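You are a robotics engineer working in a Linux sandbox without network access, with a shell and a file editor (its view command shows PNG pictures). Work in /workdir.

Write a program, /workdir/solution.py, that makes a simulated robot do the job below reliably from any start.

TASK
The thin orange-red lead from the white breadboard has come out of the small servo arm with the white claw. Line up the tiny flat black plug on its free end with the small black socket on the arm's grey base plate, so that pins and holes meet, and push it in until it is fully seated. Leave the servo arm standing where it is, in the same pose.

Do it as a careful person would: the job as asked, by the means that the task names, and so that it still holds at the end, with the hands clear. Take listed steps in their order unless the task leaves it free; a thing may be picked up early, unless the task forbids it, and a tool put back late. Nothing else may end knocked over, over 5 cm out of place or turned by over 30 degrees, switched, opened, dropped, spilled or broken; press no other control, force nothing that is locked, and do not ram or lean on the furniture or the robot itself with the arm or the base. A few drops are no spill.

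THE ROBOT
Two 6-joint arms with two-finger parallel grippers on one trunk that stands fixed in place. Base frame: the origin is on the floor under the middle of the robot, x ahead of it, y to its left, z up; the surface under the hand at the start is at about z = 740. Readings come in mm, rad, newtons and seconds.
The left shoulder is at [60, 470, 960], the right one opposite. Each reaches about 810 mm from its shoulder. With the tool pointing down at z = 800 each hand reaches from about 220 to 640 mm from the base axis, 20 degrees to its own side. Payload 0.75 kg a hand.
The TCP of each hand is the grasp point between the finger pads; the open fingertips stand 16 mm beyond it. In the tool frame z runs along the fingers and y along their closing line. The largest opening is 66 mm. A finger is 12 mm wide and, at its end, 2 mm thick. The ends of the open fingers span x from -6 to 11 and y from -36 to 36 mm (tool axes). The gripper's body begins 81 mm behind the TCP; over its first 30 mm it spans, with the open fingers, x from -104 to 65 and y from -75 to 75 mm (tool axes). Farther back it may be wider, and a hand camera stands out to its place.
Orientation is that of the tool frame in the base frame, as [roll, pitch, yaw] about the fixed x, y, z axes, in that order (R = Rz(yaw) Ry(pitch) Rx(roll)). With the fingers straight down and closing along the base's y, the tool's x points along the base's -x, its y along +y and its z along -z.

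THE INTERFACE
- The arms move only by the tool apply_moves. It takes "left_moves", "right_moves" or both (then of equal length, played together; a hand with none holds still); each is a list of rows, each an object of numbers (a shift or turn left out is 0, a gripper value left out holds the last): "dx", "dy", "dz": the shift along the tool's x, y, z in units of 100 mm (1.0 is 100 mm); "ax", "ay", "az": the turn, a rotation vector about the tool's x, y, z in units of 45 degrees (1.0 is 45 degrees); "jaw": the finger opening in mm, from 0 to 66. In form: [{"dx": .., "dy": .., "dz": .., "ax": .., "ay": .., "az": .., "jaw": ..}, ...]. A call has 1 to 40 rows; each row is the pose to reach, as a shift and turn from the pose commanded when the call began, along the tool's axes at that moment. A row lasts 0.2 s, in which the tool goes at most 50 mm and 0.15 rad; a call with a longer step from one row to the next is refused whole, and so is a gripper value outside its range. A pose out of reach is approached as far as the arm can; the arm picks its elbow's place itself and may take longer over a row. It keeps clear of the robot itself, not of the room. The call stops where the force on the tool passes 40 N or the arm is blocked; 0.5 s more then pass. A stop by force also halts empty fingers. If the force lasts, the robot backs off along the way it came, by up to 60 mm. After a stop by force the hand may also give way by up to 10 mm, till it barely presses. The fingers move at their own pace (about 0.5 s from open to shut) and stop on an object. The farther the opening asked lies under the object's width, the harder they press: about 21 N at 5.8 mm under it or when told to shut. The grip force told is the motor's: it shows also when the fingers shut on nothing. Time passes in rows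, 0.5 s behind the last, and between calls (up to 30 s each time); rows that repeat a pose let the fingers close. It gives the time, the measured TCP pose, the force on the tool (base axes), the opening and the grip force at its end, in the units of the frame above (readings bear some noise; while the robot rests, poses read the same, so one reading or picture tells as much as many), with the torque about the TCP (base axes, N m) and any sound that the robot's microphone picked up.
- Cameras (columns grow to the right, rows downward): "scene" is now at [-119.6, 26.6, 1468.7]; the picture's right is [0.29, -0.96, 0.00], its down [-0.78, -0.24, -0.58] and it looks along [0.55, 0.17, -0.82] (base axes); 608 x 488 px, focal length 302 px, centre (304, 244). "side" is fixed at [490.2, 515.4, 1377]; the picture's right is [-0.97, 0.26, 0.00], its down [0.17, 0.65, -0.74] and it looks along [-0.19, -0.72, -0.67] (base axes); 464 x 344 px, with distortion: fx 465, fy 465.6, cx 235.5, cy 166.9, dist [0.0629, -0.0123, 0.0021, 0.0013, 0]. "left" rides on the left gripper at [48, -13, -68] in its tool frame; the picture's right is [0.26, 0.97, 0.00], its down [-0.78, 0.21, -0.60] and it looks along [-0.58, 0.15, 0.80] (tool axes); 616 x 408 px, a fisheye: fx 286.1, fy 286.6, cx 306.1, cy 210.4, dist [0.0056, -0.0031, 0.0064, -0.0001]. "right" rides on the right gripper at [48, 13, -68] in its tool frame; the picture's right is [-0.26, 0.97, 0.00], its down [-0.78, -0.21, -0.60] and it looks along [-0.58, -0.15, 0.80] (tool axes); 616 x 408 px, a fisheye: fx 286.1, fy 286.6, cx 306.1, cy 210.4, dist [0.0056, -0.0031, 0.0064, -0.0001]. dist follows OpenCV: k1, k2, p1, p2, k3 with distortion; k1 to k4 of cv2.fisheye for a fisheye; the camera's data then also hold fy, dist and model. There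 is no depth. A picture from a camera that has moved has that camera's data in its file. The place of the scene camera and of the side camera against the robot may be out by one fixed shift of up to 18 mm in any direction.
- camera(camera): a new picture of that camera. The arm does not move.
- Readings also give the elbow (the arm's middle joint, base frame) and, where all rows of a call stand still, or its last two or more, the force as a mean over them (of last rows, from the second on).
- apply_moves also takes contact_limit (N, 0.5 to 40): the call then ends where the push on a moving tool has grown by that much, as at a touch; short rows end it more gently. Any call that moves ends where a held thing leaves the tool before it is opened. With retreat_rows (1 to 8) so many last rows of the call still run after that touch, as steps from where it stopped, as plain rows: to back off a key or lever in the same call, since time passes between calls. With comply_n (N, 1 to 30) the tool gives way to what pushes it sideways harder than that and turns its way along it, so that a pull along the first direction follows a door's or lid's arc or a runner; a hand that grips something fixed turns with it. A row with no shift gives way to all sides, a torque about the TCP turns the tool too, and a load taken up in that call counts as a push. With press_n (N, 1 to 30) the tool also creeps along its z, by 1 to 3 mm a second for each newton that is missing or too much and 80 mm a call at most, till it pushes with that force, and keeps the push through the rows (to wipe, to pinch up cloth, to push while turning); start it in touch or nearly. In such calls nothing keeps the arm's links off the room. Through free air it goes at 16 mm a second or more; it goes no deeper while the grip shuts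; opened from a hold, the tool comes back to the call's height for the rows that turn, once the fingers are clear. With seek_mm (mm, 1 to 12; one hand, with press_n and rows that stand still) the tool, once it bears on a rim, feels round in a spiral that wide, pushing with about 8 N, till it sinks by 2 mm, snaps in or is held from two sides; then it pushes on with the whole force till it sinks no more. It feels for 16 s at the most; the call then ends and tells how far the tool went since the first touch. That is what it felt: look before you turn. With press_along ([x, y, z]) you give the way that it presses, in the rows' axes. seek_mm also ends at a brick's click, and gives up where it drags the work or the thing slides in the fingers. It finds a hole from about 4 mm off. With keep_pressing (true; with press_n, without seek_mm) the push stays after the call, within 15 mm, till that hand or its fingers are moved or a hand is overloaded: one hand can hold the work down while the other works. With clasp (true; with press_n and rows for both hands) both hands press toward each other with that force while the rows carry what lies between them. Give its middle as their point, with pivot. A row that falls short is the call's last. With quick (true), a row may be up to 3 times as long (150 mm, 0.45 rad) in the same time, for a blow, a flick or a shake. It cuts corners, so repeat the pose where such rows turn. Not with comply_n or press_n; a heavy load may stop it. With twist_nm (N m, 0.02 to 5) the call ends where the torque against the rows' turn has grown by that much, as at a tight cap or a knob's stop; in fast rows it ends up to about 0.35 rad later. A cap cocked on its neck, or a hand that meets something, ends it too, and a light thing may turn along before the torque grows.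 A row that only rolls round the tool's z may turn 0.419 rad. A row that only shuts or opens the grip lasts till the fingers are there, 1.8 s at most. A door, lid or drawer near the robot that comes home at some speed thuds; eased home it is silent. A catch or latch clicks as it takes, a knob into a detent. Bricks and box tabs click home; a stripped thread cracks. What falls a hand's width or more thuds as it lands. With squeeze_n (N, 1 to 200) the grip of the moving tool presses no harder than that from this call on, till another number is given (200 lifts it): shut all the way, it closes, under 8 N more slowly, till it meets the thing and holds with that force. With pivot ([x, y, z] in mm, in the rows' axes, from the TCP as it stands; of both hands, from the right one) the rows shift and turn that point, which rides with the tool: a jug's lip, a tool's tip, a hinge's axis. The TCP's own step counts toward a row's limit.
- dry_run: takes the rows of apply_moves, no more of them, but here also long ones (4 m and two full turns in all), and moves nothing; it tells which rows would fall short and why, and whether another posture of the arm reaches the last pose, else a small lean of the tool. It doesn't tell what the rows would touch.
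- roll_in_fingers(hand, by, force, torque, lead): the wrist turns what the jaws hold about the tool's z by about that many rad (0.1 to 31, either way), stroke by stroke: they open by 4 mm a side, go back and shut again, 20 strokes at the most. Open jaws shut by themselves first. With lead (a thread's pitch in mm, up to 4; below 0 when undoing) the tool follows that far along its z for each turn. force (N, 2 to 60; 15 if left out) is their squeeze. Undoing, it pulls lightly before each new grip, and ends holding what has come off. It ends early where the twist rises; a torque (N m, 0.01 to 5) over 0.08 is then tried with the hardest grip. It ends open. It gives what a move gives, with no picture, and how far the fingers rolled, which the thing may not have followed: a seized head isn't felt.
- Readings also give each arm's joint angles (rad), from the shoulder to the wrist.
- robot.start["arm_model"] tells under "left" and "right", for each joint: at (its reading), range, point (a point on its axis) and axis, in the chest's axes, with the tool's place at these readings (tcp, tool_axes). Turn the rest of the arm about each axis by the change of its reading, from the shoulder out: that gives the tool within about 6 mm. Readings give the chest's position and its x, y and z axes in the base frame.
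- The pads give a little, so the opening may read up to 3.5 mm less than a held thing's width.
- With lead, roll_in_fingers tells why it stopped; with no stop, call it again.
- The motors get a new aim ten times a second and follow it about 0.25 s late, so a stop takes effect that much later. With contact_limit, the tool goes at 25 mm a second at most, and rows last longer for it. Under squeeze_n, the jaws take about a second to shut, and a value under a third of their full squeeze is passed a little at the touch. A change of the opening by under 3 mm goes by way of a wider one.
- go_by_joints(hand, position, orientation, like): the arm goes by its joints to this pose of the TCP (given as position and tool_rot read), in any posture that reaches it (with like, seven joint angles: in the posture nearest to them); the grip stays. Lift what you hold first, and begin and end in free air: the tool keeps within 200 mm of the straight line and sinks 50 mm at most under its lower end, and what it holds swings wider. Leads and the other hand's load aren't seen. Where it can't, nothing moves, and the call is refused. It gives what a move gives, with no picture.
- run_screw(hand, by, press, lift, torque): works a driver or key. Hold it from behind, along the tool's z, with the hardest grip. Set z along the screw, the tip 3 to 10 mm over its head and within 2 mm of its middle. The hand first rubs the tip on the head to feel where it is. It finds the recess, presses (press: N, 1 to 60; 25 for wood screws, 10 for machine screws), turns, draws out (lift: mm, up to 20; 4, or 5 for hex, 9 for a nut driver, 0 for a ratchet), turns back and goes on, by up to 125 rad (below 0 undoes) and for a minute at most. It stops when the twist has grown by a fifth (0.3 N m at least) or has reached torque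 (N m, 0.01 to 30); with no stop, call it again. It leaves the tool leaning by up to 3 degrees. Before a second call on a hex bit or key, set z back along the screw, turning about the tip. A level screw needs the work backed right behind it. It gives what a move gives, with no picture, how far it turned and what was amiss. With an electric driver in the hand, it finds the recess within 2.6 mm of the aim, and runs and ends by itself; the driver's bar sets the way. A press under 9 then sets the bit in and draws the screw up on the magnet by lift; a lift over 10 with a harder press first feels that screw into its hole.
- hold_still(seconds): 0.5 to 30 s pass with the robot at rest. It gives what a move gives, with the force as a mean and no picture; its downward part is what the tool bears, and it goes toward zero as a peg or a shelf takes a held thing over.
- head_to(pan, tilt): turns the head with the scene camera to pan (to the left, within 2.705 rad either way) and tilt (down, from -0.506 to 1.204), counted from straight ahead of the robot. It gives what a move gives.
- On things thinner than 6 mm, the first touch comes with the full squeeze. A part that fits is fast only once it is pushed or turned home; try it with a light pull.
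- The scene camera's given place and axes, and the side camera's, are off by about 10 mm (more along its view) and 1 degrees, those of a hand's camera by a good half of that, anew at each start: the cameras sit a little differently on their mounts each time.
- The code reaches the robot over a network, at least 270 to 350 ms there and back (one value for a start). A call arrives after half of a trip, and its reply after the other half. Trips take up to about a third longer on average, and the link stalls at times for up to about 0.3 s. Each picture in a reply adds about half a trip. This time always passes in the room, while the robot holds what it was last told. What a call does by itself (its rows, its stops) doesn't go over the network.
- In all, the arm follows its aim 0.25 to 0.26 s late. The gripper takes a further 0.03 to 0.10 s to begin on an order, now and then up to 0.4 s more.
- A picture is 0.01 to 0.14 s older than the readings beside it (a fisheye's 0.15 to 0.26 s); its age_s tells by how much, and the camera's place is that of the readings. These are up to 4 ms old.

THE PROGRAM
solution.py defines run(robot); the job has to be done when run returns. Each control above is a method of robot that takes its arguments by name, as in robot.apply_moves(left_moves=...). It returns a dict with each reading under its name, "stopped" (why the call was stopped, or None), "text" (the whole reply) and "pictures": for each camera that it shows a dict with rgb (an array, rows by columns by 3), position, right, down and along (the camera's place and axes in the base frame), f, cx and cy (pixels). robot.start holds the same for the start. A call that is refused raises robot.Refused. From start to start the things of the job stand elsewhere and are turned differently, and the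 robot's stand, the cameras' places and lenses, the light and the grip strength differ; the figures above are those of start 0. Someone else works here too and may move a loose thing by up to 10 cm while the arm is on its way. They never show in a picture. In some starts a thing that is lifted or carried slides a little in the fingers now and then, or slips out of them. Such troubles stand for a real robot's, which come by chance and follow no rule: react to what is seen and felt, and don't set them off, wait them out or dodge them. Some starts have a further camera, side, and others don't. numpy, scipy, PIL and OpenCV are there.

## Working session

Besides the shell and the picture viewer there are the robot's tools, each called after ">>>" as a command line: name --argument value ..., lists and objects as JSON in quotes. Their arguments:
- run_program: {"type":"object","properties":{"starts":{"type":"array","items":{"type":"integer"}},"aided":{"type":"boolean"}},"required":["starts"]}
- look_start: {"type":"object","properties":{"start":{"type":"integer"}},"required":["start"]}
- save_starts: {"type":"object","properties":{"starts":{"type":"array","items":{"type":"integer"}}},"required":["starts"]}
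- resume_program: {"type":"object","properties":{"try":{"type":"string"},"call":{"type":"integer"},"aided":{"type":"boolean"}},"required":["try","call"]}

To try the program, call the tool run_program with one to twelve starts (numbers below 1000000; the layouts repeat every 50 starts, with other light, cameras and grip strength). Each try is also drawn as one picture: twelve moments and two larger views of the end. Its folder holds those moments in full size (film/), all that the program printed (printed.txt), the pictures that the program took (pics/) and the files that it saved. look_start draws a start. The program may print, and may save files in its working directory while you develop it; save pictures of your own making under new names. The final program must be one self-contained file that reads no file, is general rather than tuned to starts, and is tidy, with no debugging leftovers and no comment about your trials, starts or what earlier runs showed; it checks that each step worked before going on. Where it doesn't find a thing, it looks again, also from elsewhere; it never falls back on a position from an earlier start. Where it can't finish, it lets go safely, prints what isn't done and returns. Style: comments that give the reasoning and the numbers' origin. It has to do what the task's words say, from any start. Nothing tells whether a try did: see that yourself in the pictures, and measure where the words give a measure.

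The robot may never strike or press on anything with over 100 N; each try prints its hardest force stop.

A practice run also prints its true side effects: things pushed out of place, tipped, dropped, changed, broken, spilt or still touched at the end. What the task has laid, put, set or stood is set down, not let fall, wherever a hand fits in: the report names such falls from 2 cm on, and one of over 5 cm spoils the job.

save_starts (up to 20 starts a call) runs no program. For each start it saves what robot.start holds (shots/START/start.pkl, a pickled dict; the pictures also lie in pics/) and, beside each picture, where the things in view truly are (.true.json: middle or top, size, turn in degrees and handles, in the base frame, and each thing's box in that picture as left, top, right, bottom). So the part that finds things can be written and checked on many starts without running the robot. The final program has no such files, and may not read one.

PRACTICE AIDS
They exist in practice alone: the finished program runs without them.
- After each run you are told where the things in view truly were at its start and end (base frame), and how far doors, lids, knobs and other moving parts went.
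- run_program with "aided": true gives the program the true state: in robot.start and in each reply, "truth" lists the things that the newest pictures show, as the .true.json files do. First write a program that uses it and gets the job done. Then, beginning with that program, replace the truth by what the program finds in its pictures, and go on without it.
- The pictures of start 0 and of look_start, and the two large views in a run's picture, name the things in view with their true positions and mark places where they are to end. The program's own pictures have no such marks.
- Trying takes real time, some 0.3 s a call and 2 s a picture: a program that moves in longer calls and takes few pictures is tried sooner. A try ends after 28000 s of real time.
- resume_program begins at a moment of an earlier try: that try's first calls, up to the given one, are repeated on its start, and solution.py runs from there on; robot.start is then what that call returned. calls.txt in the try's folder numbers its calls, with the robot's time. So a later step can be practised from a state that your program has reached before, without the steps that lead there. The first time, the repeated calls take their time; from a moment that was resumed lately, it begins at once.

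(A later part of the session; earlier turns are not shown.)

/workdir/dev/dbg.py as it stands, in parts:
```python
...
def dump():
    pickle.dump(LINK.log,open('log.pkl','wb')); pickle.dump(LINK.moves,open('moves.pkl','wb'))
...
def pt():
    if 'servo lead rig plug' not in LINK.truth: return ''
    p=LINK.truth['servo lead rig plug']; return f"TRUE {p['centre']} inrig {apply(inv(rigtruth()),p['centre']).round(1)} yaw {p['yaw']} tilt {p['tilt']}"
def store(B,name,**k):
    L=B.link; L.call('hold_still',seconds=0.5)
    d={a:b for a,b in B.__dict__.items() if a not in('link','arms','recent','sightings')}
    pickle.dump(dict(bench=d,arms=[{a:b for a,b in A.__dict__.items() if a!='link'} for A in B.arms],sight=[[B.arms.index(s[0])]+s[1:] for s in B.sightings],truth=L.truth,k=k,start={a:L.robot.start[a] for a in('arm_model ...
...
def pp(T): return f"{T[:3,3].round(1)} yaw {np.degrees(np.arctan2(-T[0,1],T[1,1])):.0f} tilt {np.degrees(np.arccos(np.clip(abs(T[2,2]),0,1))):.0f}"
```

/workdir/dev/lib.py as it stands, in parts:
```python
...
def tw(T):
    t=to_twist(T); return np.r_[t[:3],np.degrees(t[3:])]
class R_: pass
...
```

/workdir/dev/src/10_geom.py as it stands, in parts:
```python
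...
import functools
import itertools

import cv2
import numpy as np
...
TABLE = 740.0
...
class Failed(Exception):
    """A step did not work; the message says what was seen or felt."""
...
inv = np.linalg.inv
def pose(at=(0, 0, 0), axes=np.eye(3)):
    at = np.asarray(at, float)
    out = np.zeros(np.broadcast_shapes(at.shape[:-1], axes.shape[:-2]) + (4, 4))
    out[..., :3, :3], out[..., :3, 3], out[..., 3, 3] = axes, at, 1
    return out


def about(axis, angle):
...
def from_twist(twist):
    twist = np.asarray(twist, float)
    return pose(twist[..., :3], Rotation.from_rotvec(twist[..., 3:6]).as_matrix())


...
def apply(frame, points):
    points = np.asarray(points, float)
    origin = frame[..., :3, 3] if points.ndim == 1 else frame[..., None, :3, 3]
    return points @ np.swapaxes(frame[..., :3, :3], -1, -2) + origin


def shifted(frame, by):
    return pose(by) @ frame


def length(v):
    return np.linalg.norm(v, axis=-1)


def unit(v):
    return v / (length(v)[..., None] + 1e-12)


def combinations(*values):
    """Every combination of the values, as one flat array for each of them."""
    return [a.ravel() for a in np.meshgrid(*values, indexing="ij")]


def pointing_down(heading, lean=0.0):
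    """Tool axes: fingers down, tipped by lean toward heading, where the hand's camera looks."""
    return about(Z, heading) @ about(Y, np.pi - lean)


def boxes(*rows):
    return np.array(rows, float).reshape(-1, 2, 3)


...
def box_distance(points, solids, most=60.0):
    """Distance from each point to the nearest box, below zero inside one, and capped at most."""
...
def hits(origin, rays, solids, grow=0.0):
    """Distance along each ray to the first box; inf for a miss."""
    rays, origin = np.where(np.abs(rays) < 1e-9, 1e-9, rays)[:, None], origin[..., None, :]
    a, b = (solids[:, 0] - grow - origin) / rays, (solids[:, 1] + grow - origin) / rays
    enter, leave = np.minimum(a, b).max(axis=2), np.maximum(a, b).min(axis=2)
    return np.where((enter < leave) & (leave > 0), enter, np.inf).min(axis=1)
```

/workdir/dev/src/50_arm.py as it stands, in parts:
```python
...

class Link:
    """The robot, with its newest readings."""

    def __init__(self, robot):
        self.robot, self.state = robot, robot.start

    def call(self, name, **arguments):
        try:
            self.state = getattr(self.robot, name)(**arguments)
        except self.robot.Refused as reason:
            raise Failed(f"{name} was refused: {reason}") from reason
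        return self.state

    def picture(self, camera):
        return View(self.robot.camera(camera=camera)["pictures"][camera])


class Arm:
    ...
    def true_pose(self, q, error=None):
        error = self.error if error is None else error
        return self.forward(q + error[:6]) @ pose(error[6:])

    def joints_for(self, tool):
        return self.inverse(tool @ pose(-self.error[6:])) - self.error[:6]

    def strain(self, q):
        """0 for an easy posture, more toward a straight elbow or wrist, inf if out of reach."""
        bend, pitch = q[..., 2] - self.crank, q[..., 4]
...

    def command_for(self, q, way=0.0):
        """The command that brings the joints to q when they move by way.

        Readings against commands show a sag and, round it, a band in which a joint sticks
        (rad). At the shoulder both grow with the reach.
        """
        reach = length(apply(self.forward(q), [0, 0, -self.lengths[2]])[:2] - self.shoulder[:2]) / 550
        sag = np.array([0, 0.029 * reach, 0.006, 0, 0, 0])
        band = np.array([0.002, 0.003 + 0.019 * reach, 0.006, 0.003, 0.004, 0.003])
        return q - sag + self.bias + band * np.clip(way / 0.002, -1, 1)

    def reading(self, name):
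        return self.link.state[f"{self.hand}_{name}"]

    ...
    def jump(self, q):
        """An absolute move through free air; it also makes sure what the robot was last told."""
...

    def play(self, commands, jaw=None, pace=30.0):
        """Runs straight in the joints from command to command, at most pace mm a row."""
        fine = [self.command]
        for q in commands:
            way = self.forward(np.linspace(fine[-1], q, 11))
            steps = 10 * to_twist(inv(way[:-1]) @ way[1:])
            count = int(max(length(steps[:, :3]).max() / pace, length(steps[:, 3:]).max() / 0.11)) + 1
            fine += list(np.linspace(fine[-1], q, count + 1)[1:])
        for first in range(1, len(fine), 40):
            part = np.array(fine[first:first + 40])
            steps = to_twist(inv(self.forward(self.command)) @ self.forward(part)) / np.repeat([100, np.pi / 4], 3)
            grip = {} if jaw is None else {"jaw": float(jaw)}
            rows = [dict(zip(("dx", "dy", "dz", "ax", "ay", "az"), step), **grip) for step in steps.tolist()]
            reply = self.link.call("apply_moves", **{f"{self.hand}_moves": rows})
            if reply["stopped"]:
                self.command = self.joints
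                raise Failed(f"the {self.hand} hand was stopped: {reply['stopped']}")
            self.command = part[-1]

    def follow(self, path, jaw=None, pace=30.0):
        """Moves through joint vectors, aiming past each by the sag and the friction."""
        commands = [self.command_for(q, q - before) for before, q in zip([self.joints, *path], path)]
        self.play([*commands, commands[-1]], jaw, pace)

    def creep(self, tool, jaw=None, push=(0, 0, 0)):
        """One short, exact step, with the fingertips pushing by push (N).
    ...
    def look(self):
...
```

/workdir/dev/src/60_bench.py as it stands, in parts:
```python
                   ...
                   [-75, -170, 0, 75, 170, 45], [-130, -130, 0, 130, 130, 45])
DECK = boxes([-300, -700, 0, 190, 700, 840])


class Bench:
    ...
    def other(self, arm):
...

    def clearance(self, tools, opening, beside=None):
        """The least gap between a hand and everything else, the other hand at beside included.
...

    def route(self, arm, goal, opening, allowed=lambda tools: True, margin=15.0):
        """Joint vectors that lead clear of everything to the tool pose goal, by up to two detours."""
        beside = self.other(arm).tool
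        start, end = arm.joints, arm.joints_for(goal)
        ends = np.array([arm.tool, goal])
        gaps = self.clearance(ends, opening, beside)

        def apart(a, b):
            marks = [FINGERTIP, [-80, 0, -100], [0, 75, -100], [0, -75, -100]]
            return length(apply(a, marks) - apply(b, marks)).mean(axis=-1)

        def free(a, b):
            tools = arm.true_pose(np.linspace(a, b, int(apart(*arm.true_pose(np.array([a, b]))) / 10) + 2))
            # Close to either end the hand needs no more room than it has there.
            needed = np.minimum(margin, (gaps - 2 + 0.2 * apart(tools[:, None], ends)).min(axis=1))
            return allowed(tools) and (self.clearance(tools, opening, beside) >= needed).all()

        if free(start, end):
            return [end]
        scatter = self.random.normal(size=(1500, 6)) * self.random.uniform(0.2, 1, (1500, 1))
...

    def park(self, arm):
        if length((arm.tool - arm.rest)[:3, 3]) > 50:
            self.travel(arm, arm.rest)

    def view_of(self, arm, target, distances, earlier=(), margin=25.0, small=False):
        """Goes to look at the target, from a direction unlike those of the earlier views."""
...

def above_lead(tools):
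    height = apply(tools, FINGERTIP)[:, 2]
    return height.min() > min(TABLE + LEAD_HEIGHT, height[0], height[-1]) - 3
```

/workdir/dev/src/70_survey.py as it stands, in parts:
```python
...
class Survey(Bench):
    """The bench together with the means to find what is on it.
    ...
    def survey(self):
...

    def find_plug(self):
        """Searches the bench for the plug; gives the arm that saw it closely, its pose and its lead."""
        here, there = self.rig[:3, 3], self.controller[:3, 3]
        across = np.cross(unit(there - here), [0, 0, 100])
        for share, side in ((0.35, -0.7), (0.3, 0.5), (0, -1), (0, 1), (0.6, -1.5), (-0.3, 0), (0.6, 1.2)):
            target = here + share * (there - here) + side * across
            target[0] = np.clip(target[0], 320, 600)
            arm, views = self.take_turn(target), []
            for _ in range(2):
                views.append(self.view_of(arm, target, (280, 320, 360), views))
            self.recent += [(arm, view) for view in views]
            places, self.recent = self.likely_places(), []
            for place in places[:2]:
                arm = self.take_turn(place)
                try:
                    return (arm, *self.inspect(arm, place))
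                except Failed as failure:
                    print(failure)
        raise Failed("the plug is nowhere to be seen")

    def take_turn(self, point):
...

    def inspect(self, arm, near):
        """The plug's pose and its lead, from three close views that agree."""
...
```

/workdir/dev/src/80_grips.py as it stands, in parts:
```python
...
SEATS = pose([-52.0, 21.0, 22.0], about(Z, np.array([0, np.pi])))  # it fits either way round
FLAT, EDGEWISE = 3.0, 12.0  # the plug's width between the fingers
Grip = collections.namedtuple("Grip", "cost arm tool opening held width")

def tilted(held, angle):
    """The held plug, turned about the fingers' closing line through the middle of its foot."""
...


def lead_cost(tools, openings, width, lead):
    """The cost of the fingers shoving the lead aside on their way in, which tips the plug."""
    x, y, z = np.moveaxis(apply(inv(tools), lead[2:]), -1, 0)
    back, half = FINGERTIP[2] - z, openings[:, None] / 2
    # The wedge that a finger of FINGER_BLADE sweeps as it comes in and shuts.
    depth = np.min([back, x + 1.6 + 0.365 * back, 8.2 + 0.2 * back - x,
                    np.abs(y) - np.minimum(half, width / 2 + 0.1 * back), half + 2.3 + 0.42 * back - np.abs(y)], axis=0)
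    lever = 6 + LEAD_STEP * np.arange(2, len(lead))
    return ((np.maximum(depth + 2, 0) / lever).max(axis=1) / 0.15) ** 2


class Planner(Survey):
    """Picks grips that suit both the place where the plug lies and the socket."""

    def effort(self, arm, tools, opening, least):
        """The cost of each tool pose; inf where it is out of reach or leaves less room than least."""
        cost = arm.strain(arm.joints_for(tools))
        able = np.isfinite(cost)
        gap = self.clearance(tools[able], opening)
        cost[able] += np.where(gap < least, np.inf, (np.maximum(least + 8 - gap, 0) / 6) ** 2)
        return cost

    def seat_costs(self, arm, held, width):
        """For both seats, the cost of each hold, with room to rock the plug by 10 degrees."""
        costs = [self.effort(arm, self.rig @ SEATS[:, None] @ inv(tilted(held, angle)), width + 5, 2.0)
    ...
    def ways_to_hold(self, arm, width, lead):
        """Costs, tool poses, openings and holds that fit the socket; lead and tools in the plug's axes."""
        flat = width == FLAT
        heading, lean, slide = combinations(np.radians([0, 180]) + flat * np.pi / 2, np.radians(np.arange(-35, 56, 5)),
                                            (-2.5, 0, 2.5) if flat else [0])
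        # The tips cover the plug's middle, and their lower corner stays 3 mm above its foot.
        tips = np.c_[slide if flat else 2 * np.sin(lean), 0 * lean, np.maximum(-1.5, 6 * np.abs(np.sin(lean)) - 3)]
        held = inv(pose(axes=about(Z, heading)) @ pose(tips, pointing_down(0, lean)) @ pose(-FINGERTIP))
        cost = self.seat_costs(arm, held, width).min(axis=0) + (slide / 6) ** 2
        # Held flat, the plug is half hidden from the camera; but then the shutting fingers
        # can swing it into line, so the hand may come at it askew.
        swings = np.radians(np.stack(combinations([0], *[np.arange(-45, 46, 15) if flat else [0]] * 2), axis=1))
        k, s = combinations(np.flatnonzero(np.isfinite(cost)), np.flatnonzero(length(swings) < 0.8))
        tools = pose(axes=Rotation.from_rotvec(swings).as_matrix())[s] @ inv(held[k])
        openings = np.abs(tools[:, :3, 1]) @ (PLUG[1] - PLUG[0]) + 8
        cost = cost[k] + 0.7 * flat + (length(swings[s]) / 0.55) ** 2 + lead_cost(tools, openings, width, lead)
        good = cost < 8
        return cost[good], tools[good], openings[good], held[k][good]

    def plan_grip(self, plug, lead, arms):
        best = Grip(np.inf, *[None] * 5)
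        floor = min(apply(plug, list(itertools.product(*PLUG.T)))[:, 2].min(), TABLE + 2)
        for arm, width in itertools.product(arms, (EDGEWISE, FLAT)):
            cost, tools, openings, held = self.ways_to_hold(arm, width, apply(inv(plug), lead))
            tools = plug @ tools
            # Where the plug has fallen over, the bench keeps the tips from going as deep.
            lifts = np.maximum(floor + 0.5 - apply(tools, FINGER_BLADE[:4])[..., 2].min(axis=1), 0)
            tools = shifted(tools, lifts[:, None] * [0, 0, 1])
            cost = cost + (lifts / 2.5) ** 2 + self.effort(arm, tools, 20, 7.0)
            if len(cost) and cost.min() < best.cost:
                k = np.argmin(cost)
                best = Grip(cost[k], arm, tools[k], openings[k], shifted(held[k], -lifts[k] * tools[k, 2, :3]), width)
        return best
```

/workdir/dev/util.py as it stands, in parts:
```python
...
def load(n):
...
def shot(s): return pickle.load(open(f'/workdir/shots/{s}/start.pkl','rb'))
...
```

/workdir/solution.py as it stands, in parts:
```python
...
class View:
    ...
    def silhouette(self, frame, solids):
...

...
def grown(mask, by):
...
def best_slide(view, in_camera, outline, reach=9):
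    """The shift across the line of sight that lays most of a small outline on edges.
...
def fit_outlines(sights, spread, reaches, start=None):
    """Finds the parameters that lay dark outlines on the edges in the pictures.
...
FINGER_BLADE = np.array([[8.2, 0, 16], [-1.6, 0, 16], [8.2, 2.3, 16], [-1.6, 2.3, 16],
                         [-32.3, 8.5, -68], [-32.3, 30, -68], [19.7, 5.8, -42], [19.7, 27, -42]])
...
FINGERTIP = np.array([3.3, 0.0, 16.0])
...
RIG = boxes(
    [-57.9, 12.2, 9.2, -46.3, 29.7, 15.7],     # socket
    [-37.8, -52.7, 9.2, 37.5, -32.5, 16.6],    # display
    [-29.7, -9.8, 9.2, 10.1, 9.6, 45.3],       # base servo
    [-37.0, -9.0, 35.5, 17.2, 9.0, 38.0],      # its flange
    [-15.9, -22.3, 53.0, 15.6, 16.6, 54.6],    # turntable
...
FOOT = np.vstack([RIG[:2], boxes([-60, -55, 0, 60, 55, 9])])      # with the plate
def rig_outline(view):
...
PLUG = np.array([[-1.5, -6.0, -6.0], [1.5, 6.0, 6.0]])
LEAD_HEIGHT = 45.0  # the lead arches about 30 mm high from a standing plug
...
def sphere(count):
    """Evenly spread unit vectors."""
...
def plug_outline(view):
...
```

```bash
cd /workdir/dev; cat x0.py | cut -c1-260; cat > t1.py <<'E'
from lib import *
L=load(26); M=pickle.load(open('/workdir/runs/026_start5/moves.pkl','rb'))
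st=pickle.load(open('/workdir/runs/023_start5/s.pkl','rb'))
r=R_(); r.start=shot(5); B=Survey(Link(r)); B.__dict__.update(st['bench']); A=B.arms[0]; A.__dict__.update(st['arms'][0])
last=None
for e in L:
    c=e['truth']['claw finger']['centre']
    if c!=last: print(e['n'],c); last=c
print([(m['n'],round(float(c))) for m in M for c in [B.clearance(A.true_pose(m['q']),m['w'])] if c<10])
E
python t1.py
```

```text
import pickle
np.set_printoptions(precision=2,suppress=True,linewidth=200)
def tw(T):
    t=to_twist(T); return np.r_[t[:3],np.degrees(t[3:])]
def rigtruth(L):
    r=L.truth['servo claw rig']; return pose(r['centre'][:2]+[740],turn(z=np.radians(r['yaw'])))
def pt(L):
    p=L.truth['servo lead rig plug']; r=L.truth['servo claw rig']; return f"plug {p['centre']} inrig {apply(inv(rigtruth(L)),p['centre'])} yaw {p['yaw']} tilt {p['tilt']} {p['foot_top_z']} rig {r['centre']} {r['yaw']}"
def sight(arm,rig,tag='rig',reaches=(20,15,10,7,5,3,2,2),spread=[10,10,10,.06,.06,.06]):
    v=arm.look(tag); T0=inv(v.frame)@rig@pose([-52,21,16]); B=pose([52,-21,-16])
    x,C,sh=fit_outlines([(v,lambda x:T0@from_twist(x)@B,rig_outline(v))],spread,reaches)
    print('sight',x[:3],np.degrees(x[3:]),round(sh,2))
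    return v.joints,rig@inv(T0@from_twist(x)@B)@inv(arm.mount)
def calib(arm,S):
    from scipy.optimize import least_squares
    pr=np.array([.015,.015,.015,.04,.04,.04,.5,.5,1.5])
    f=lambda e:np.r_[np.concatenate([tw(inv(arm.true_pose(q,e))@t)*[3,3,3,5,5,5] for q,t in S]),e/pr]
    s=least_squares(f,arm.error,x_scale=pr); arm.error=s.x; print('calib',np.degrees(s.x[:6]),s.x[6:],np.abs(s.fun).max())
def settle(arm,T,tol=0.7,n=8,jaw=None):
    goal=arm.joints_for(T)
    for k in range(n):
        e=tw(inv(T)@arm.tool); print('  settle',e,(1000*(arm.joints-arm.command)).round(1))
        if np.linalg.norm(e[:3])<tol: break
        d=goal-arm.joints; back=np.array([.012,.0,.02,.015,.02,.015])*np.sign(arm.dirs)
        c=arm.command+0.8*d
        arm.play([c-back*2-[0,.065,0,0,0,0],c-back*2-[0,.065,0,0,0,0],c-back-[0,.02,0,0,0,0],c,c],jaw)
def restore(robot,path):
    st=pickle.load(open(path,'rb')); robot.start.update(st['start'])
    L=Link(robot); h=st.get('hand','right'); A=Arm(L,h); O=Arm(L,'left' if h=='right' else 'right')
    A.mount,A.error,A.command=st['A']; O.mount,O.error,O.command=st['O']
    if 'truth' in st: L.truth={**st['truth'],**L.truth}
    L.call('hold_still',seconds=0.5)
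    return L,A,O,st
def store(L,A,O,st,name,**k):
    pickle.dump({**st,**dict(A=(A.mount,A.error,A.command),O=(O.mount,O.error,O.command),truth=L.truth,hand=A.hand),**k},open(name,'wb')); print('stored',name,L.n)
def inhand(L,A,guess):
    v=A.look('held'); T=inv(A.mount)@guess
    x,C,s=fit_outlines([(v,lambda x:T@from_twist(x),plug_outline(v))],[1.5,.3,1.5,.03,.1,.03],(8,6,4,3,2,2)); print('inhand',x[:3],np.degrees(x[3:]),round(s,2),np.sqrt(np.diag(C)))
    return guess@from_twist(x)
MID=np.array([0,.029,.005,0,.0,0]); HALF=np.array([.002,.021,.005,.002,.004,.003]); E0=np.array([.001,.002,.002,.002,.003,.003])
KJ=np.array([135,135,135,25,55,10.])
def push(A,F):
    q=A.joints; f=lambda q:apply(A.forward(q),FINGERTIP)
    return np.array([(f(q+1e-5*e)-f(q))@F/1e-2 for e in np.eye(6)])/KJ
def servo(A,T,n=1,jaw=None,gain=0.3,F=(0,0,0)):
    if not hasattr(A,'bias'): A.bias=np.zeros(6)
    goal=A.joints_for(T)
    for k in range(n):
        p=push(A,np.array(F)); A.play([goal+p-MID+A.bias+HALF*np.clip((goal+p-A.joints)/E0,-1,1)],jaw)
        A.bias=np.clip(A.bias+gain*(goal-A.joints),-.012,.012)
def reporter(L,A,rig,H):
    def rep(tag,pic=False):
        s=L.state; extra=[l for l in s['text'].split('\n') if not l.startswith(('left','right','chest','head','t:'))]
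        if pic: A.look(tag)
        print(tag,tw(inv(rig)@A.tool@H).round(1),(inv(rig)[:3,:3]@A.reading('ft_force')).round(),A.opening,s['stopped'] or '',extra or '',pt(L) if pic else '')
    return rep
8 [359.0, -18.0, 828.0]
15 [358.0, -18.0, 829.0]
73 [341.0, -28.0, 822.0]
77 [344.0, -25.0, 822.0]
[(13, -2), (42, 2), (71, -8), (100, 8)]
```

```bash
cd /workdir/dev; python - <<'E'
import re
p='src/60_bench.py'; s=open(p).read()
a=s.index('    def route('); b=s.index('    def park(')
s=s[:a]+'''    def route(self, arm, goal, opening, allowed):
        """Tool poses, 10 mm apart, that lead clear of everything to goal, by up to two detours.

        allowed tells for places of the fingertips whether the way may pass there.
        """
        beside, ends = self.other(arm).tool, np.array([arm.tool, goal])
        gaps = self.clearance(ends, opening, beside)

        def leg(a, b):
            tools = arm.sweep(a, b)
            # Close to either end the hand needs no more room than it has there.
            needed = np.minimum(MARGIN, (gaps - 2 + 0.2 * apart(tools[:, None], ends)).min(axis=1))
            if (arm.can_follow(tools) and allowed(apply(tools[1:-1], FINGERTIP)).all()
                    and (self.clearance(tools, opening, beside) >= needed).all()):
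                return list(tools[1:])
            return []

        if direct := leg(*ends):
            return np.array(direct)
        scatter = self.random.normal(size=(6000, 6)) * self.random.uniform(0.1, 1, (6000, 1))
        vias = self.random.choice(arm.sweep(*ends), 6000)
        vias = vias @ pose(FINGERTIP) @ from_twist(scatter * [0, 0, 0, 0.4, 0.5, 0.7]) @ pose(-FINGERTIP)
        vias = shifted(vias, scatter[:, :3] * [110, 110, 60])
        vias = vias[np.isfinite(arm.strain(arm.joints_for(vias))) & allowed(apply(vias, FINGERTIP))][:1500]
        vias = vias[self.clearance(vias, opening, beside) > MARGIN]
        firsts, lasts = [], []
        for via in vias[np.argsort(apart(vias[:, None], ends).sum(axis=1))]:
            first, last = leg(ends[0], via), leg(via, goal)
            if first and last:
                return np.array(first + last)
            firsts += [first] * bool(first)
            lasts += [[via] + last] * bool(last)
        if firsts and lasts:
            spans = apart(np.array([first[-1] for first in firsts])[:, None], np.array([last[0] for last in lasts]))
            for i, j in zip(*np.unravel_index(np.argsort(spans, axis=None)[:3000], spans.shape)):
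                if between := leg(firsts[i][-1], lasts[j][0]):
                    return np.array(firsts[i] + between + lasts[j][1:])
        raise Failed(f"the {arm.hand} hand has no clear way")

    def travel(self, arm, goal, jaw=66.0):
        """Takes the empty hand to goal, above the lead."""
        lowest = min(TABLE + LEAD_HEIGHT, apply(arm.tool, FINGERTIP)[2], apply(goal, FINGERTIP)[2]) - 3
        path = self.route(arm, goal, max(jaw, arm.opening), lambda tips: tips[:, 2] > lowest)
        arm.follow(path[::-3][::-1], jaw)

'''+s[b:]
s=s[:s.index('\n\ndef above_lead')]
s=s.replace("DECK = boxes([-300, -700, 0, 190, 700, 840])\n","DECK = boxes([-300, -700, 0, 190, 700, 840])\nMARGIN = 15.0  # a moving hand trails its path by up to a centimetre\n")
open(p,'w').write(s)

p='src/50_arm.py'; s=open(p).read()
s=s.replace('''    def command_for(self''','''    def sweep(self, a, b):
        """Tool poses from a to b: the fingertips go straight while each joint turns about evenly."""
        start, end = self.joints_for(np.array([a, b]))
        count = int(max(apart(a, b) / 10, np.abs(end - start).max() / 0.1)) + 2
        tools = self.true_pose(np.linspace(start, end, count))
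        return shifted(tools, np.linspace(apply(a, FINGERTIP), apply(b, FINGERTIP), count) - apply(tools, FINGERTIP))

    def can_follow(self, tools):
        q = self.joints_for(tools)
        return np.abs(np.diff(q, axis=0)).max() < 0.25 and ((q[1:] > self.limits[:, 0]) & (q[1:] < self.limits[:, 1])).all()

    def command_for(self''')
s=s.replace('''        return q - sag + self.bias + band * np.clip(way / 0.002, -1, 1)''','''        return np.clip(q - sag + self.bias + band * np.clip(way / 0.002, -1, 1), *self.limits.T)''')
s=s.replace('''    def follow(self, path, jaw=None, pace=30.0):
        """Moves through joint vectors, aiming past each by the sag and the friction."""
''','''    def follow(self, tools, jaw=None):
        """Moves through tool poses, aiming past each by the sag and the friction."""
        path = self.joints_for(tools)
''').replace("commands[-1]], jaw, pace)","commands[-1]], jaw)")
s=s.replace('''    def play(self, commands, jaw=None, pace=30.0):
        """Runs straight in the joints from command to command, at most pace mm a row."""''','''    def play(self, commands, jaw=None):
        """Runs straight in the joints from command to command, in rows well within the limits."""''').replace(".max() / pace",".max() / 35")
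s=s.replace('''            if reply["stopped"]:
                self.command = self.joints
                raise Failed(f"the {self.hand} hand was stopped: {reply['stopped']}")''','''            if reply["stopped"] or "short by" in reply["text"]:
                # Rows count from the commanded pose, and the robot has just changed that.
                self.command = self.joints
                self.jump(self.joints)
                raise Failed(f"the {self.hand} hand did not get there: {reply['stopped'] or 'out of reach'}")''')
s=s.replace('''class Link:
    """The robot, with its newest readings."""

    def __init__(self, robot):
        self.robot, self.state = robot, robot.start
''','''def apart(a, b):
    """How far the hand's extremities move, on average, from one tool pose to the other."""
    marks = [FINGERTIP, [-80, 0, -100], [0, 75, -100], [0, -75, -100]]
    return length(apply(a, marks) - apply(b, marks)).mean(axis=-1)


class Link:
    """The robot, with its newest readings and whether the plug was last heard to go in."""

    def __init__(self, robot):
        self.robot, self.state, self.snapped = robot, robot.start, False
''').replace('''from reason
        return self.state''','''from reason
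        for sound in re.findall(r"\\b(snap|pop)\\b", self.state["text"]):
            self.snapped = sound == "snap"
        return self.state''')
open(p,'w').write(s)
p='src/10_geom.py'; s=open(p).read(); s=s.replace('import itertools\n','import itertools\nimport re\n'); open(p,'w').write(s)

p='src/80_grips.py'; s=open(p).read()
s=s.replace('''        heading, lean, slide = combinations(np.radians([0, 180]) + flat * np.pi / 2, np.radians(np.arange(-35, 56, 5)),
                                            (-2.5, 0, 2.5) if flat else [0])
''','''        # Friction holds the plug edgewise up to 30 degrees askew; at 40 it flips flat.
        heading, skew, lean, slide = combinations(
            np.radians([90, 270] if flat else [0, 180]), np.radians([0] if flat else np.arange(-24, 25, 8)),
            np.radians(np.arange(-35, 56, 5)), (-2.5, 0, 2.5) if flat else [0])
''').replace("about(Z, heading))","about(Z, heading + skew))").replace("+ (slide / 6) ** 2","+ (slide / 6) ** 2 + (skew / 0.4) ** 2")
s+='''
    def better_spot(self):
        """Where the lead, in its shape at rest, best presents the plug: its points there, and the grip's cost."""
        plug, lead = self.at_rest
        turns = np.radians(np.arange(-80, 81, 20))
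        shifts = np.stack(combinations(*[np.arange(-125.0, 126, 25)] * 2, [0]), axis=1)
        shifts = shifts[(length(shifts) < 130) & (length(plug[:3, 3] + shifts - self.controller[:3, 3]) < SLACK_RANGE)
                        & (box_distance(apply(inv(self.rig), plug[:3, 3] + shifts), FOOT) > 45) | (length(shifts) == 0)]
        moves = pose(plug[:3, 3] + shifts[:, None], about(Z, turns)) @ pose(-plug[:3, 3])
        cost = np.full(moves.shape[:2], 10.0)
        for arm, width in itertools.product(self.arms, (EDGEWISE, FLAT)):
            costs, tools, _, _ = self.ways_to_hold(arm, width, apply(inv(plug), lead))
            for k in np.argsort(costs)[:60:2]:
                cost = np.minimum(cost, costs[k] + self.effort(arm, moves @ plug @ tools[k], 20, 10.0))
        # Once let go, the plug settles up to 20 degrees either way.
        cost = (cost[:, :-2] + cost[:, 1:-1] + cost[:, 2:]) / 3 + (length(shifts)[:, None] / 130) ** 2 + turns[1:-1] ** 2
        best = np.unravel_index(np.argmin(cost), cost.shape)
        return apply(moves[:, 1:-1][best], lead), cost[best]

    def plan_drag(self, lead, wanted):
        """The arm and the two tool poses that take the lead, 40 to 100 mm from the plug, to its wanted place."""
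        k, heading, lean, follow = combinations(np.arange(10, min(26, len(lead) - 2, len(wanted) - 2), 2),
                                                np.radians([-20, 0, 20, 160, 180, 200]),
                                                np.radians(np.arange(-30, 41, 10)), (1, 0.5, 0))
        if not len(k):
            raise Failed("too little of the lead shows to take hold of it")
        now, then = ((points[k + 2] - points[k - 2]) @ [1, 1j, 0] for points in (lead, wanted))
        heading, tools = heading + np.angle(now), []
        for points, turn in ((lead, 0), (wanted, follow * np.angle(then / now))):
            tool = pose(points[k], pointing_down(heading + turn, lean)) @ pose([0, 0, 5] - FINGERTIP)
            tools.append(shifted(tool, lifts_above(tool, TABLE - 0.5)[:, None] * [0, 0, 1]))
        cost = lead_cost(tools[0], np.full(len(k), 16.0), 0.0, lead[:8]) + 2 * (1 - follow) + ((k - 13) / 12) ** 2
        costs = np.array([cost + self.effort(arm, np.array([tools, tools @ STAND_OFF]), 16, 10.0).sum(axis=(0, 1)) / 2
                          for arm in self.arms])
        if np.isinf(costs.min()):
            raise Failed("neither hand can get at the lead")
        a, best = np.unravel_index(np.argmin(costs), costs.shape)
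        return self.arms[a], tools[0][best], tools[1][best]
'''
s=s.replace('''            lifts = np.maximum(floor + 0.5 - apply(tools, FINGER_BLADE[:4])[..., 2].min(axis=1), 0)
''','''            lifts = lifts_above(tools, floor + 0.5)
''').replace('''            cost = cost + (lifts / 2.5) ** 2 + self.effort(arm, tools, 20, 7.0)
''','''            cost = cost + (lifts / 2.5) ** 2 + self.effort(arm, np.array([tools, tools @ STAND_OFF]), 20, 7.0).max(axis=0)
''').replace('''def lead_cost(''','''def lifts_above(tools, floor):
    """How far each tool pose has to rise for the corners of the fingertips to clear the floor."""
    return np.maximum(floor - apply(tools, FINGER_BLADE[:4])[..., 2].min(axis=1), 0)


def lead_cost(''').replace('''Grip = coll''','''STAND_OFF = pose([0, 0, -55])  # at a lean of 45 degrees this lifts the tips over the lead
SLACK_RANGE = 390.0  # the lead comes taut with the plug about 450 mm from the disc's middle
Grip = coll''').replace('''and the socket."""

    def effort''','''and the socket."""

    at_rest = None  # the plug and its lead as first seen

    def effort''')
open(p,'w').write(s)
E
cat > src/90_job.py <<'E'


# ---------------------------------------------------------------- the job

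HOVER = 10.0  # above the seat; the lead's arch then still passes under the boom


class Job(Planner):
    def __init__(self, link):
        super().__init__(link)
        self.expected = None  # where the plug was left
        self.put_down = None  # the tool pose at which the shut hand can let go

    def attempt(self):
        """One go at the job, from wherever the plug lies; tells whether it ended seated."""
        plug, lead = self.find_plug(self.expected)
        self.at_rest, self.expected = self.at_rest or (plug, lead), plug[:3, 3]
        grip = self.plan_grip(plug, lead, self.arms)
        if grip.cost > 2.5:
            wanted, cost = self.better_spot()
            if cost + 1.5 < grip.cost:
                self.drag(*self.plan_drag(lead, wanted))
                self.expected = wanted[0] - [0, 0, 6]
                return False
        held = self.pick(grip, plug)
        for _ in range(3):
            seat, held = self.carry(grip, held)
            if self.insert(grip, self.sight_socket(grip.arm, held) @ seat, held):
                self.let_go(grip.arm)
                return self.display_lit(grip.arm)
        raise Failed("the plug does not go into the socket")

    def stand_off(self, arm, tool, opening):
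        self.park(self.other(arm))
        self.travel(arm, tool @ STAND_OFF, opening)
        arm.creep(tool @ STAND_OFF)

    def close_on(self, arm, tool):
        for back in (12, 5, 2, 0, 0):
            arm.creep(tool @ pose([0, 0, -back]))
        self.put_down = tool
        arm.grip(0, 5)

    def drag(self, arm, start, end):
        """Draws the lead along the bench; the plug trails and stands up again by itself."""
        self.stand_off(arm, start, 16)
        arm.creep(start @ pose([0, 0, -30]))
        self.close_on(arm, start)
        self.put_down = end
        self.let_go(arm)

    def pick(self, grip, plug):
        """Takes the plug, looking at it again on the way in; gives its pose in the hand."""
        arm, approach, sights = grip.arm, inv(plug) @ grip.tool, []
        self.stand_off(arm, grip.tool, grip.opening)
        x = np.zeros(6)
        for back in (35, 20, 12):
            view = arm.look()
            in_camera, outline = inv(view.frame) @ plug, plug_outline(view)
            sights.append((view, lambda x, seen=in_camera: seen @ from_twist(x), outline))
            x[:3] += best_slide(view, in_camera @ from_twist(x), outline, 12) @ in_camera[:3, :3]
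            x, _, share = fit_outlines(sights, np.repeat([3, 0.04], 3), (5, 4, 3, 2, 2), x)
            DBG('approach', x[:3], np.degrees(x[3:]), share)
            if share < 0.5:
                raise Failed("the plug is not where it was seen")
            arm.creep(plug @ from_twist(x) @ approach @ pose([0, 0, -back]))
        self.close_on(arm, plug @ from_twist(x) @ approach)
        arm.follow(arm.sweep(arm.tool, self.put_down @ pose([0, 0, -20])))
        return self.sight_held(grip, grip.held)

    def sight_held(self, grip, held):
        """The plug's pose in the hand, seen against the bright bench."""
        arm = grip.arm
        # The pads give by about a millimetre.
        if abs(arm.opening - (grip.width - 1)) > 1.4:
            raise Failed(f"the fingers are {arm.opening} mm apart, not on the plug as planned")
        view = arm.look()
        sight = (view, lambda x: inv(arm.mount) @ pose(held[:3, 3]) @ from_twist(x) @ pose(axes=held[:3, :3]), plug_outline(view))
        # Between the pads it can slide and pivot, and turn askew if held edgewise.
        spread = [1.5, 0.3, 1.5, 0.04, 0.12, 0.04] if grip.width == EDGEWISE else [1.5, 0.2, 1.5, 0.02, 0.08, 0.02]
        starts = [[x, 0, z, 0, angle, 0] for x, z, angle in itertools.product((0, -3, 3), (0, -3, 3), (0, -0.3, 0.3))]
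        fits = [fit_outlines([sight], spread, (6, 4, 3, 2, 2), start) for start in starts]
        x, _, share = max(fits, key=lambda fit: fit[2] - 0.02 * length(fit[0] / spread))
        DBG('held', arm.opening, x[:3], np.degrees(x[3:]), share)
        if share < 0.4:
            raise Failed("the plug does not show between the fingers")
        return arm.mount @ sight[1](x)

    def low_route(self, arm, goal):
        """A way for a hand that holds the plug or the lead: low, without stretching the lead
        and without winding it round the servo arm."""
        ends, anchor = apply(np.array([arm.tool, goal]), FINGERTIP), self.controller[:3, 3]

        def bearing(points):
            return np.angle(((points - self.rig[:3, 3]) @ [1, 1j, 0]) / ((anchor - self.rig[:3, 3]) @ [1, 1j, 0]))

        def allowed(tips):
            return ((tips[:, 2] > ends[:, 2].min() - 2) & (tips[:, 2] < max(ends[:, 2].max() + 2, TABLE + 40))
                    & (length(tips - anchor) < max(length(ends - anchor).max() + 5, SLACK_RANGE + 40))
                    & (np.cos(bearing(tips) - bearing(ends).mean()) > -0.95)
                    & (box_distance(apply(inv(self.rig), tips), FOOT) > min(12, box_distance(apply(inv(self.rig), ends), FOOT).min() - 1)))
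        return self.route(arm, goal, arm.opening, allowed)

    def carry(self, grip, held):
        """Brings the plug over the socket; gives the seat chosen and the plug's pose in the hand."""
        arm = grip.arm
        seat, tool = self.choose_seat(grip, held)
        path = self.low_route(arm, tool)
        # The plug may have slid by then, so look again where it last has a bright ground.
        in_rig = inv(self.rig) @ path
        eyes = apply(in_rig, arm.mount[:3, 3])
        bright = np.flatnonzero(np.isinf(hits(eyes, unit(apply(in_rig, held[:3, 3]) - eyes), RIG, 12.0)))
        if len(bright):
            arm.follow(path[:bright[-1] + 1])
            held = self.sight_held(grip, held)
            seat, tool = self.choose_seat(grip, held)
            path = self.low_route(arm, tool)
        arm.follow(path)
        arm.creep(tool)
        return seat, held

    def choose_seat(self, grip, held):
        """The seat that the hand gets at best, and the tool pose that holds the plug above it."""
        angles = np.radians(np.arange(-12, 13, 3))
        tools = np.array([self.rig @ SEATS @ inv(tilted(held, angle)) for angle in angles])
        cost = self.effort(grip.arm, tools, grip.width, 2.0) + (angles[:, None] / 0.05) ** 2
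        if np.isinf(cost.min()):
            raise Failed("held like this, the plug cannot be brought to the socket")
        best = np.unravel_index(np.argmin(cost), cost.shape)
        return SEATS[best[1]], shifted(tools[best], apply(self.rig, [-6, 0, HOVER]) - self.rig[:3, 3])

    def sight_socket(self, arm, held):
        """The servo arm's pose as this hand sees it from here, which cancels the arm's errors."""
        view = arm.look()
        view.free[grown(view.silhouette(arm.tool @ held, [PLUG]), 6)] = 0
        pivot = SEATS[0, :3, 3]
        in_camera = inv(view.frame) @ self.rig @ pose(pivot)
        sight = (view, lambda x: in_camera @ from_twist(x) @ pose(-pivot), rig_outline(view))
        fits = [fit_outlines([sight], np.repeat([1.0, 0.005], 3), (7, 5, 3, 2, 2), np.r_[offset, 0, 0, 0])
                for offset in np.vstack([np.zeros(3), 3 * sphere(8)])]
        x, _, share = max(fits, key=lambda fit: fit[2] - 0.01 * length(fit[0][:3]))
        DBG('socket', x[:3], np.degrees(x[3:]), share)
        if share < 0.3:
            raise Failed("the socket is not where it was seen")
        return view.frame @ sight[1](x)

    def insert(self, grip, seat, held):
        """Lowers the plug into the socket and pushes it home; tells whether it snapped in.

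        It goes in within about 2 mm and 4 degrees, so a miss is followed by rocking it and
        by setting it down a little aside.
        """
        arm = grip.arm
        across = (seat @ inv(held))[:3, 1]
        along = unit(np.cross(across, [0, 0, 1]))
        angles = np.radians([0, 3, -3, 6, -6, 9, -9, 12, -12])
        able = np.isfinite(self.effort(arm, np.array([seat @ inv(tilted(held, a)) for a in angles]), grip.width, 1.0))
        first = angles[np.argmax(able)]
        steps = [([0, 0, z], first, 0) for z in (HOVER, 6, 4)]
        for aside in (0 * along, 2.5 * along, -2.5 * along):
            steps += [(aside + [0, 0, z], first, 0) for z in (3, 2, 1, 0, -0.7)]
            steps += [(aside + [0, 0, -1], angle, 2) for angle in np.radians([0, 5, 10, 15, 7, 0, -5, -10, -15, -7, 0])]
        for n, (shift, angle, push) in enumerate(steps):
            tool = shifted(seat @ inv(tilted(held, angle)), shift)
            if np.isfinite(self.effort(arm, tool[None], grip.width, 1.0)[0]):
                arm.creep(tool, push=(0, 0, -push))
                DBG2('ins', n, tw(inv(seat) @ arm.tool @ held), arm.reading('ft_force'))
            if self.link.snapped:
                DBG('snapped at step', n)
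                for push in (4, 0.5):
                    arm.creep(arm.tool, push=(0, 0, -push))
                return self.link.snapped
        arm.creep(shifted(arm.tool, [0, 0, HOVER]))
        return False

    def let_go(self, arm):
        """Sets down what the hand holds, unless it is plugged in, and draws the fingers off it."""
        if self.put_down is not None and not self.link.snapped:
            arm.follow(arm.sweep(arm.tool, shifted(arm.tool, [0, 0, 5])))
            arm.follow(self.low_route(arm, shifted(self.put_down, [0, 0, 5])))
            for _ in range(2):
                arm.creep(self.put_down)
        self.put_down = None
        arm.grip(min(arm.opening + (6 if self.link.snapped else 10), 66), 5)
        arm.follow(arm.tool @ pose(np.outer([0.05, 0.1, 0.2, 0.3, 0.45, 0.6, 0.8, 1], STAND_OFF[:3, 3])))

    def display_lit(self, arm):
        view = self.view_of(arm, apply(self.rig, RIG[1].mean(axis=0)), (200, 250, 300))
        return self.link.snapped
E
python - <<'E'
p='/workdir/dev/src/70_survey.py'; s=open(p).read()
s=s.replace('''    def find_plug(self):
        """Searches the bench for the plug; gives the arm that saw it closely, its pose and its lead."""
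        here, there''','''    def find_plug(self, expected):
        """The plug's pose and its lead."""
        for place in itertools.chain([] if expected is None else [expected], self.search()):
            try:
                return self.inspect(self.take_turn(place), place)
            except Failed as failure:
                print(failure)
        raise Failed("the plug is nowhere to be seen")

    def search(self):
        """Looks over the bench, part by part, and yields the places that may hold the plug."""
        here, there''').replace('''            for place in places[:2]:
                arm = self.take_turn(place)
                try:
                    return (arm, *self.inspect(arm, place))
                except Failed as failure:
                    print(failure)
        raise Failed("the plug is nowhere to be seen")
''','''            yield from places[:2]
''')
open(p,'w').write(s)
E
cat >> dbg.py <<'E'
def DBG(*a): print(*[np.round(x,2) if isinstance(x,float) else np.round(x,1) if isinstance(x,np.ndarray) else x for x in a])
def DBG2(*a): print(LINK.n,*a,file=open('detail.txt','a'))
def wrap(cls,name,f):
    old=getattr(cls,name)
    def new(self,*a,**k):
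        r=old(self,*a,**k); f(self,r,*a); return r
    setattr(cls,name,new)
def desc(g): return 'none' if g.arm is None else f"{g.cost:.1f} {g.arm.hand} w{g.width:.0f} lean {np.degrees(np.arcsin(-g.tool[2,0])):.0f} open {g.opening:.0f}"
wrap(Job,'plan_grip',lambda s,r,plug,lead,*a:print('[%d]'%LINK.n,pp(plug),len(lead),'grip',desc(r)))
wrap(Job,'better_spot',lambda s,r:DBG('spot',r[0][0],float(r[1])))
wrap(Job,'sight_held',lambda s,r,g,h:DBG2('held',pp(g.arm.tool@r),pt()))
wrap(Job,'sight_socket',lambda s,r,a,h:DBG2('hover',pp(inv(r)@a.tool@h),pt()))
E
cat > y4.py <<'E'
def run(robot):
    L=Link(robot); B=Job(L)
    try:
        B.survey(); store(B,'s.pkl')
        for k in range(3):
            if B.attempt(): print('DONE'); break
        for a in B.arms: B.park(a)
    except Failed as f: print('FAILED',f,[x.name for x in traceback.extract_tb(f.__traceback__)])
    finally: dump()
E
sed -i 's/^def DBG(.*//' lib.py; cat >> lib.py <<'E'
def DBG(*a): print(*[np.round(x,2) if isinstance(x,float) else np.round(x,1) if isinstance(x,np.ndarray) else x for x in a])
def DBG2(*a): pass
E
python - <<'E'
p='/workdir/dev/t_plan.py'; s=open(p).read()
s+='''        if g.cost>2.5:
            B.at_rest=(plug,lead); t=time.time(); w,c=B.better_spot(); print('     spot',(w[0]-lead[0]).round(),round(c,1),round(time.time()-t,1))
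            if c+1.5<g.cost:
                a,t0,t1=B.plan_drag(lead,w); print('     drag',a.hand,apply(t0,FINGERTIP).round(),apply(t1,FINGERTIP).round(),tw(t1@inv(t0))[3:].round())
'''
open(p,'w').write(s)
E
python t_plan.py; cat src/*.py dbg.py y4.py > ../solution.py
```

```text
0 3.8 left w3 lean -20 open 14 | socket [None, 3.1, None, None] 0.2
     spot [-25. -25.   0.] 3.7 1.1
1 1.0 left w3 lean 45 open 11 | socket [0.0, 0.8, 0.0, 2.6] 0.9
2 0.3 left w12 lean 45 open 20 | socket [0.1, 3.1, 2.6, 3.0] 0.4
3 0.6 right w12 lean 10 open 20 | socket [None, None, 0.6, 0.7] 0.9
4 3.3 right w3 lean 14 open 14 | socket [None, None, 1.3, 2.5] 0.3
     spot [-25. -75.   0.] 1.9 0.9
5 none | socket [None, None, 0.0, 1.3] 0.6
     spot [-50.  75.   0.] 2.2 1.1
     drag left [355.  89. 755.] [304. 144. 755.] [ 0.  0. 40.]
6 3.5 right w3 lean -25 open 11 | socket [2.3, None, 3.6, 3.2] 0.2
     spot [25. -0.  0.] 2.9 0.6
7 none | socket [None, None, 0.0, 1.2] 0.3
     spot [0. 0. 0.] 10.0 0.4
     drag left [521. 200. 758.] [521. 200. 758.] [-0.  0.  0.]
8 0.5 left w12 lean 25 open 20 | socket [0.3, None, 3.1, 3.0] 0.3
9 3.2 right w3 lean -25 open 14 | socket [None, None, 3.5, 3.0] 0.2
     spot [ 0. 50.  0.] 3.1 0.5
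10 0.2 left w12 lean -20 open 20 | socket [0.0, 0.7, 0.0, 3.0] 0.8
11 2.5 left w3 lean 36 open 17 | socket [None, 2.0, 0.3, 1.2] 0.4
12 none | socket [None, None, 0.3, 1.0] 0.4
     spot [-75. -25.   0.] 1.6 1.4
     drag left [426. 124. 753.] [341. 103. 753.] [ 0.  0. 20.]
13 0.4 left w12 lean 25 open 20 | socket [0.4, None, 3.7, 3.0] 0.3
14 0.1 left w12 lean 45 open 20 | socket [0.0, None, 1.5, 3.0] 0.4
15 4.9 left w12 lean -30 open 20 | socket [1.0, None, None, 4.5] 0.2
     spot [ 0. 75.  0.] 2.0 0.5
     drag left [312. 126. 753.] [302. 196. 753.] [-0. -0. 20.]
16 1.2 right w12 lean 35 open 20 | socket [None, 1.9, 0.3, 0.8] 0.5
17 2.9 right w12 lean -5 open 20 | socket [None, None, 2.9, 2.4] 0.5
     spot [ 0. 50.  0.] 2.8 0.6
19 3.0 right w3 lean 38 open 19 | socket [None, None, 1.7, 0.7] 0.3
     spot [-75. -25.   0.] 1.7 0.5
```

```bash
cd /workdir/dev; python - <<'E'
p='src/80_grips.py'; s=open(p).read()
a=s.index("        shifts = np.stack(combinations(*[np.arange(-125.0"); b=s.index("        cost = np.full(moves")
s=s[:a]+'''        # The lead swings round the breadboard more readily than it straightens or curls.
        swing, pull = combinations(np.arange(-0.8, 0.81, 0.1), np.arange(-50, 126, 25))
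        out = (plug - self.controller)[:3, 3]
        spots = self.controller[:3, 3] + about(Z, swing) @ out * (1 + pull / length(out))[:, None]
        keep = (length(out) + pull < SLACK_RANGE) & (box_distance(apply(inv(self.rig), spots), FOOT) > 45) | (pull == 0)
        moves = pose(spots[keep, None], about(Z, swing[keep, None] + turns)) @ pose(-plug[:3, 3])
'''+s[b:]
s=s.replace(" / 3 + (length(shifts)[:, None] / 130) ** 2 + turns[1:-1] ** 2"," / 3 + turns[1:-1] ** 2 + ((swing / 0.8) ** 2 + (pull / 110) ** 2)[keep, None]")
open(p,'w').write(s)
p='src/90_job.py'; s=open(p).read()
s=s.replace("& (np.cos(bearing(tips) - bearing(ends).mean()) > -0.95)","& ((np.cos(bearing(tips) - bearing(ends).mean()) > -0.95) | (abs(bearing(ends[1])) > 2))")
open(p,'w').write(s)
E
python t_plan.py | grep -B2 drag; cat src/*.py dbg.py y4.py > ../solution.py
```

```text
4 3.3 right w3 lean 14 open 14 | socket [None, None, 1.3, 2.5] 0.3
     spot [  30. -111.    1.] 1.7 0.9
     drag left [356. 113. 755.] [381.  -5. 756.] [-0. -0. 17.]
5 none | socket [None, None, 0.0, 1.3] 0.5
     spot [ 128. -124.    1.] 1.0 1.0
     drag left [355.  85. 756.] [481. -52. 757.] [ 0. -0. 29.]Traceback (most recent call last):
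  File "/workdir/dev/t_plan.py", line 24, in <module>
    a,t0,t1=B.plan_drag(lead,w); print('     drag',a.hand,apply(t0,FINGERTIP).round(),apply(t1,FINGERTIP).round(),tw(t1@inv(t0))[3:].round())
            ~~~~~~~~~~~^^^^^^^^
  File "/workdir/dev/src/80_grips.py", line 127, in plan_drag
    raise Failed("neither hand can get at the lead")
lib.Failed: neither hand can get at the lead
```

>>> run_program --starts '[2]' --aided true

```text
start 2: the program ran to its end; ended at 143 s after 69 calls; force stops 0; side effects: none; picture: runs/027_start2/film.png
truly, at the start (base frame, mm): servo lead rig plug middle [413.0, 40.0, 746.0], turned -84.0 degrees; servo claw rig middle [391.0, -72.0, 765.0], turned -109.0 degrees; claw thumb middle [365.0, -210.0, 828.0], turned to 17.5 degrees (shut 0.0, open 35.0); claw finger middle [328.0, -197.0, 828.0], turned to 17.5 degrees (shut 0.0, open 35.0); claw wrist middle [353.0, -165.0, 815.0], turned to 0.0 degrees (shut -75.0, open 75.0); claw boom middle [367.0, -113.0, 826.0], turned to -0.0 degrees (shut -25.0, open 50.0); claw turntable middle [388.0, -71.0, 815.0], turned to -0.0 degrees (shut -75.0, open 75.0); pan knob middle [524.0, 219.0, 769.0], turned to 0.0 degrees (shut -150.0, open 150.0); roll knob middle [544.0, 194.0, 769.0], turned to -0.0 degrees (shut -150.0, open 150.0); knob board middle [572.0, 187.0, 760.0], turned -52.0 degrees; crocodile clip middle [600.0, 262.0, 800.0], turned -142.0 degrees; claw wire middle [616.0, 244.0, 798.0]; roll wire middle [603.0, 266.0, 793.0]; pan wire middle [605.0, 265.0, 794.0]; servo lead middle [607.0, 139.0, 759.0]; tilt wire middle [649.0, 230.0, 801.0]
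truly, at the end (base frame, mm): servo lead rig plug middle [428.0, -30.0, 762.0], turned -106.0 degrees; servo claw rig middle [391.0, -72.0, 765.0], turned -109.0 degrees; claw thumb middle [365.0, -210.0, 828.0], turned to 17.5 degrees (shut 0.0, open 35.0); claw finger middle [328.0, -197.0, 828.0], turned to 17.5 degrees (shut 0.0, open 35.0); claw wrist middle [353.0, -165.0, 815.0], turned to 0.0 degrees (shut -75.0, open 75.0); crocodile clip middle [600.0, 262.0, 800.0], turned -142.0 degrees; stripboard middle [525.0, -695.0, 748.0], turned -84.0 degrees; claw boom middle [367.0, -113.0, 826.0], turned to -0.1 degrees (shut -25.0, open 50.0); test cube middle [700.0, -435.0, 748.0], turned -78.0 degrees; weight disc middle [649.0, 263.0, 768.0], turned -102.0 degrees; fibreboard base plate middle [682.0, 351.0, 742.0], turned -113.0 degrees; breadboard middle [684.0, 271.0, 806.0], turned -142.0 degrees; pliers middle [607.0, -716.0, 748.0], turned -94.0 degrees; knob board middle [572.0, 187.0, 760.0], turned -52.0 degrees; claw turntable middle [388.0, -71.0, 815.0], turned to -0.0 degrees (shut -75.0, open 75.0); screw dish middle [730.0, -510.0, 753.0], turned -90.0 degrees
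truly, parts that move: claw thumb turns from 0 (shut) to 35 (open) degrees: 17.5 at the start, 17.5 to 17.5 on the way, 17.5 at the end; claw finger turns from 0 (shut) to 35 (open) degrees: 17.5 at the start, 17.5 to 17.5 on the way, 17.5 at the end; claw wrist turns from -75 (shut) to 75 (open) degrees: 0 at the start, 0 to 0 on the way, 0 at the end; claw boom turns from -25 (shut) to 50 (open) degrees: -0 at the start, -0.1 to -0 on the way, -0.1 at the end; claw turntable turns from -75 (shut) to 75 (open) degrees: -0 at the start, -0 to -0 on the way, -0 at the end; pan knob turns from -150 (shut) to 150 (open) degrees: 0 at the start, 0 to 0 on the way, 0 at the end; roll knob turns from -150 (shut) to 150 (open) degrees: -0 at the start, -0 to -0 on the way, -0 at the end; claw knob turns from -150 (shut) to 150 (open) degrees: 0 at the start, 0 to 0 on the way, 0 at the end
stored s.pkl 28
[38] [410.3  37.6 745.7] yaw 96 tilt 1 46 grip 0.5 left w12 lean 45 open 20
approach [2.7 0.2 1.3] [ 0.3  4.8 -0.3] 0.98
approach [-0.2  0.1 -0.7] [ 1.1  1.3 -3.4] 0.99
approach [2.6 0.3 1.1] [ 0.1  6.  -0.6] 0.88
held 11.4 [-0.2  0.2 -0.4] [-1.  -4.6  2.7] 0.94
socket [-0.5 -0.5  0. ] [-0.2  0.3  0.1] 0.84
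  [62] ['heard: snap']
snapped at step 4
DONE
```

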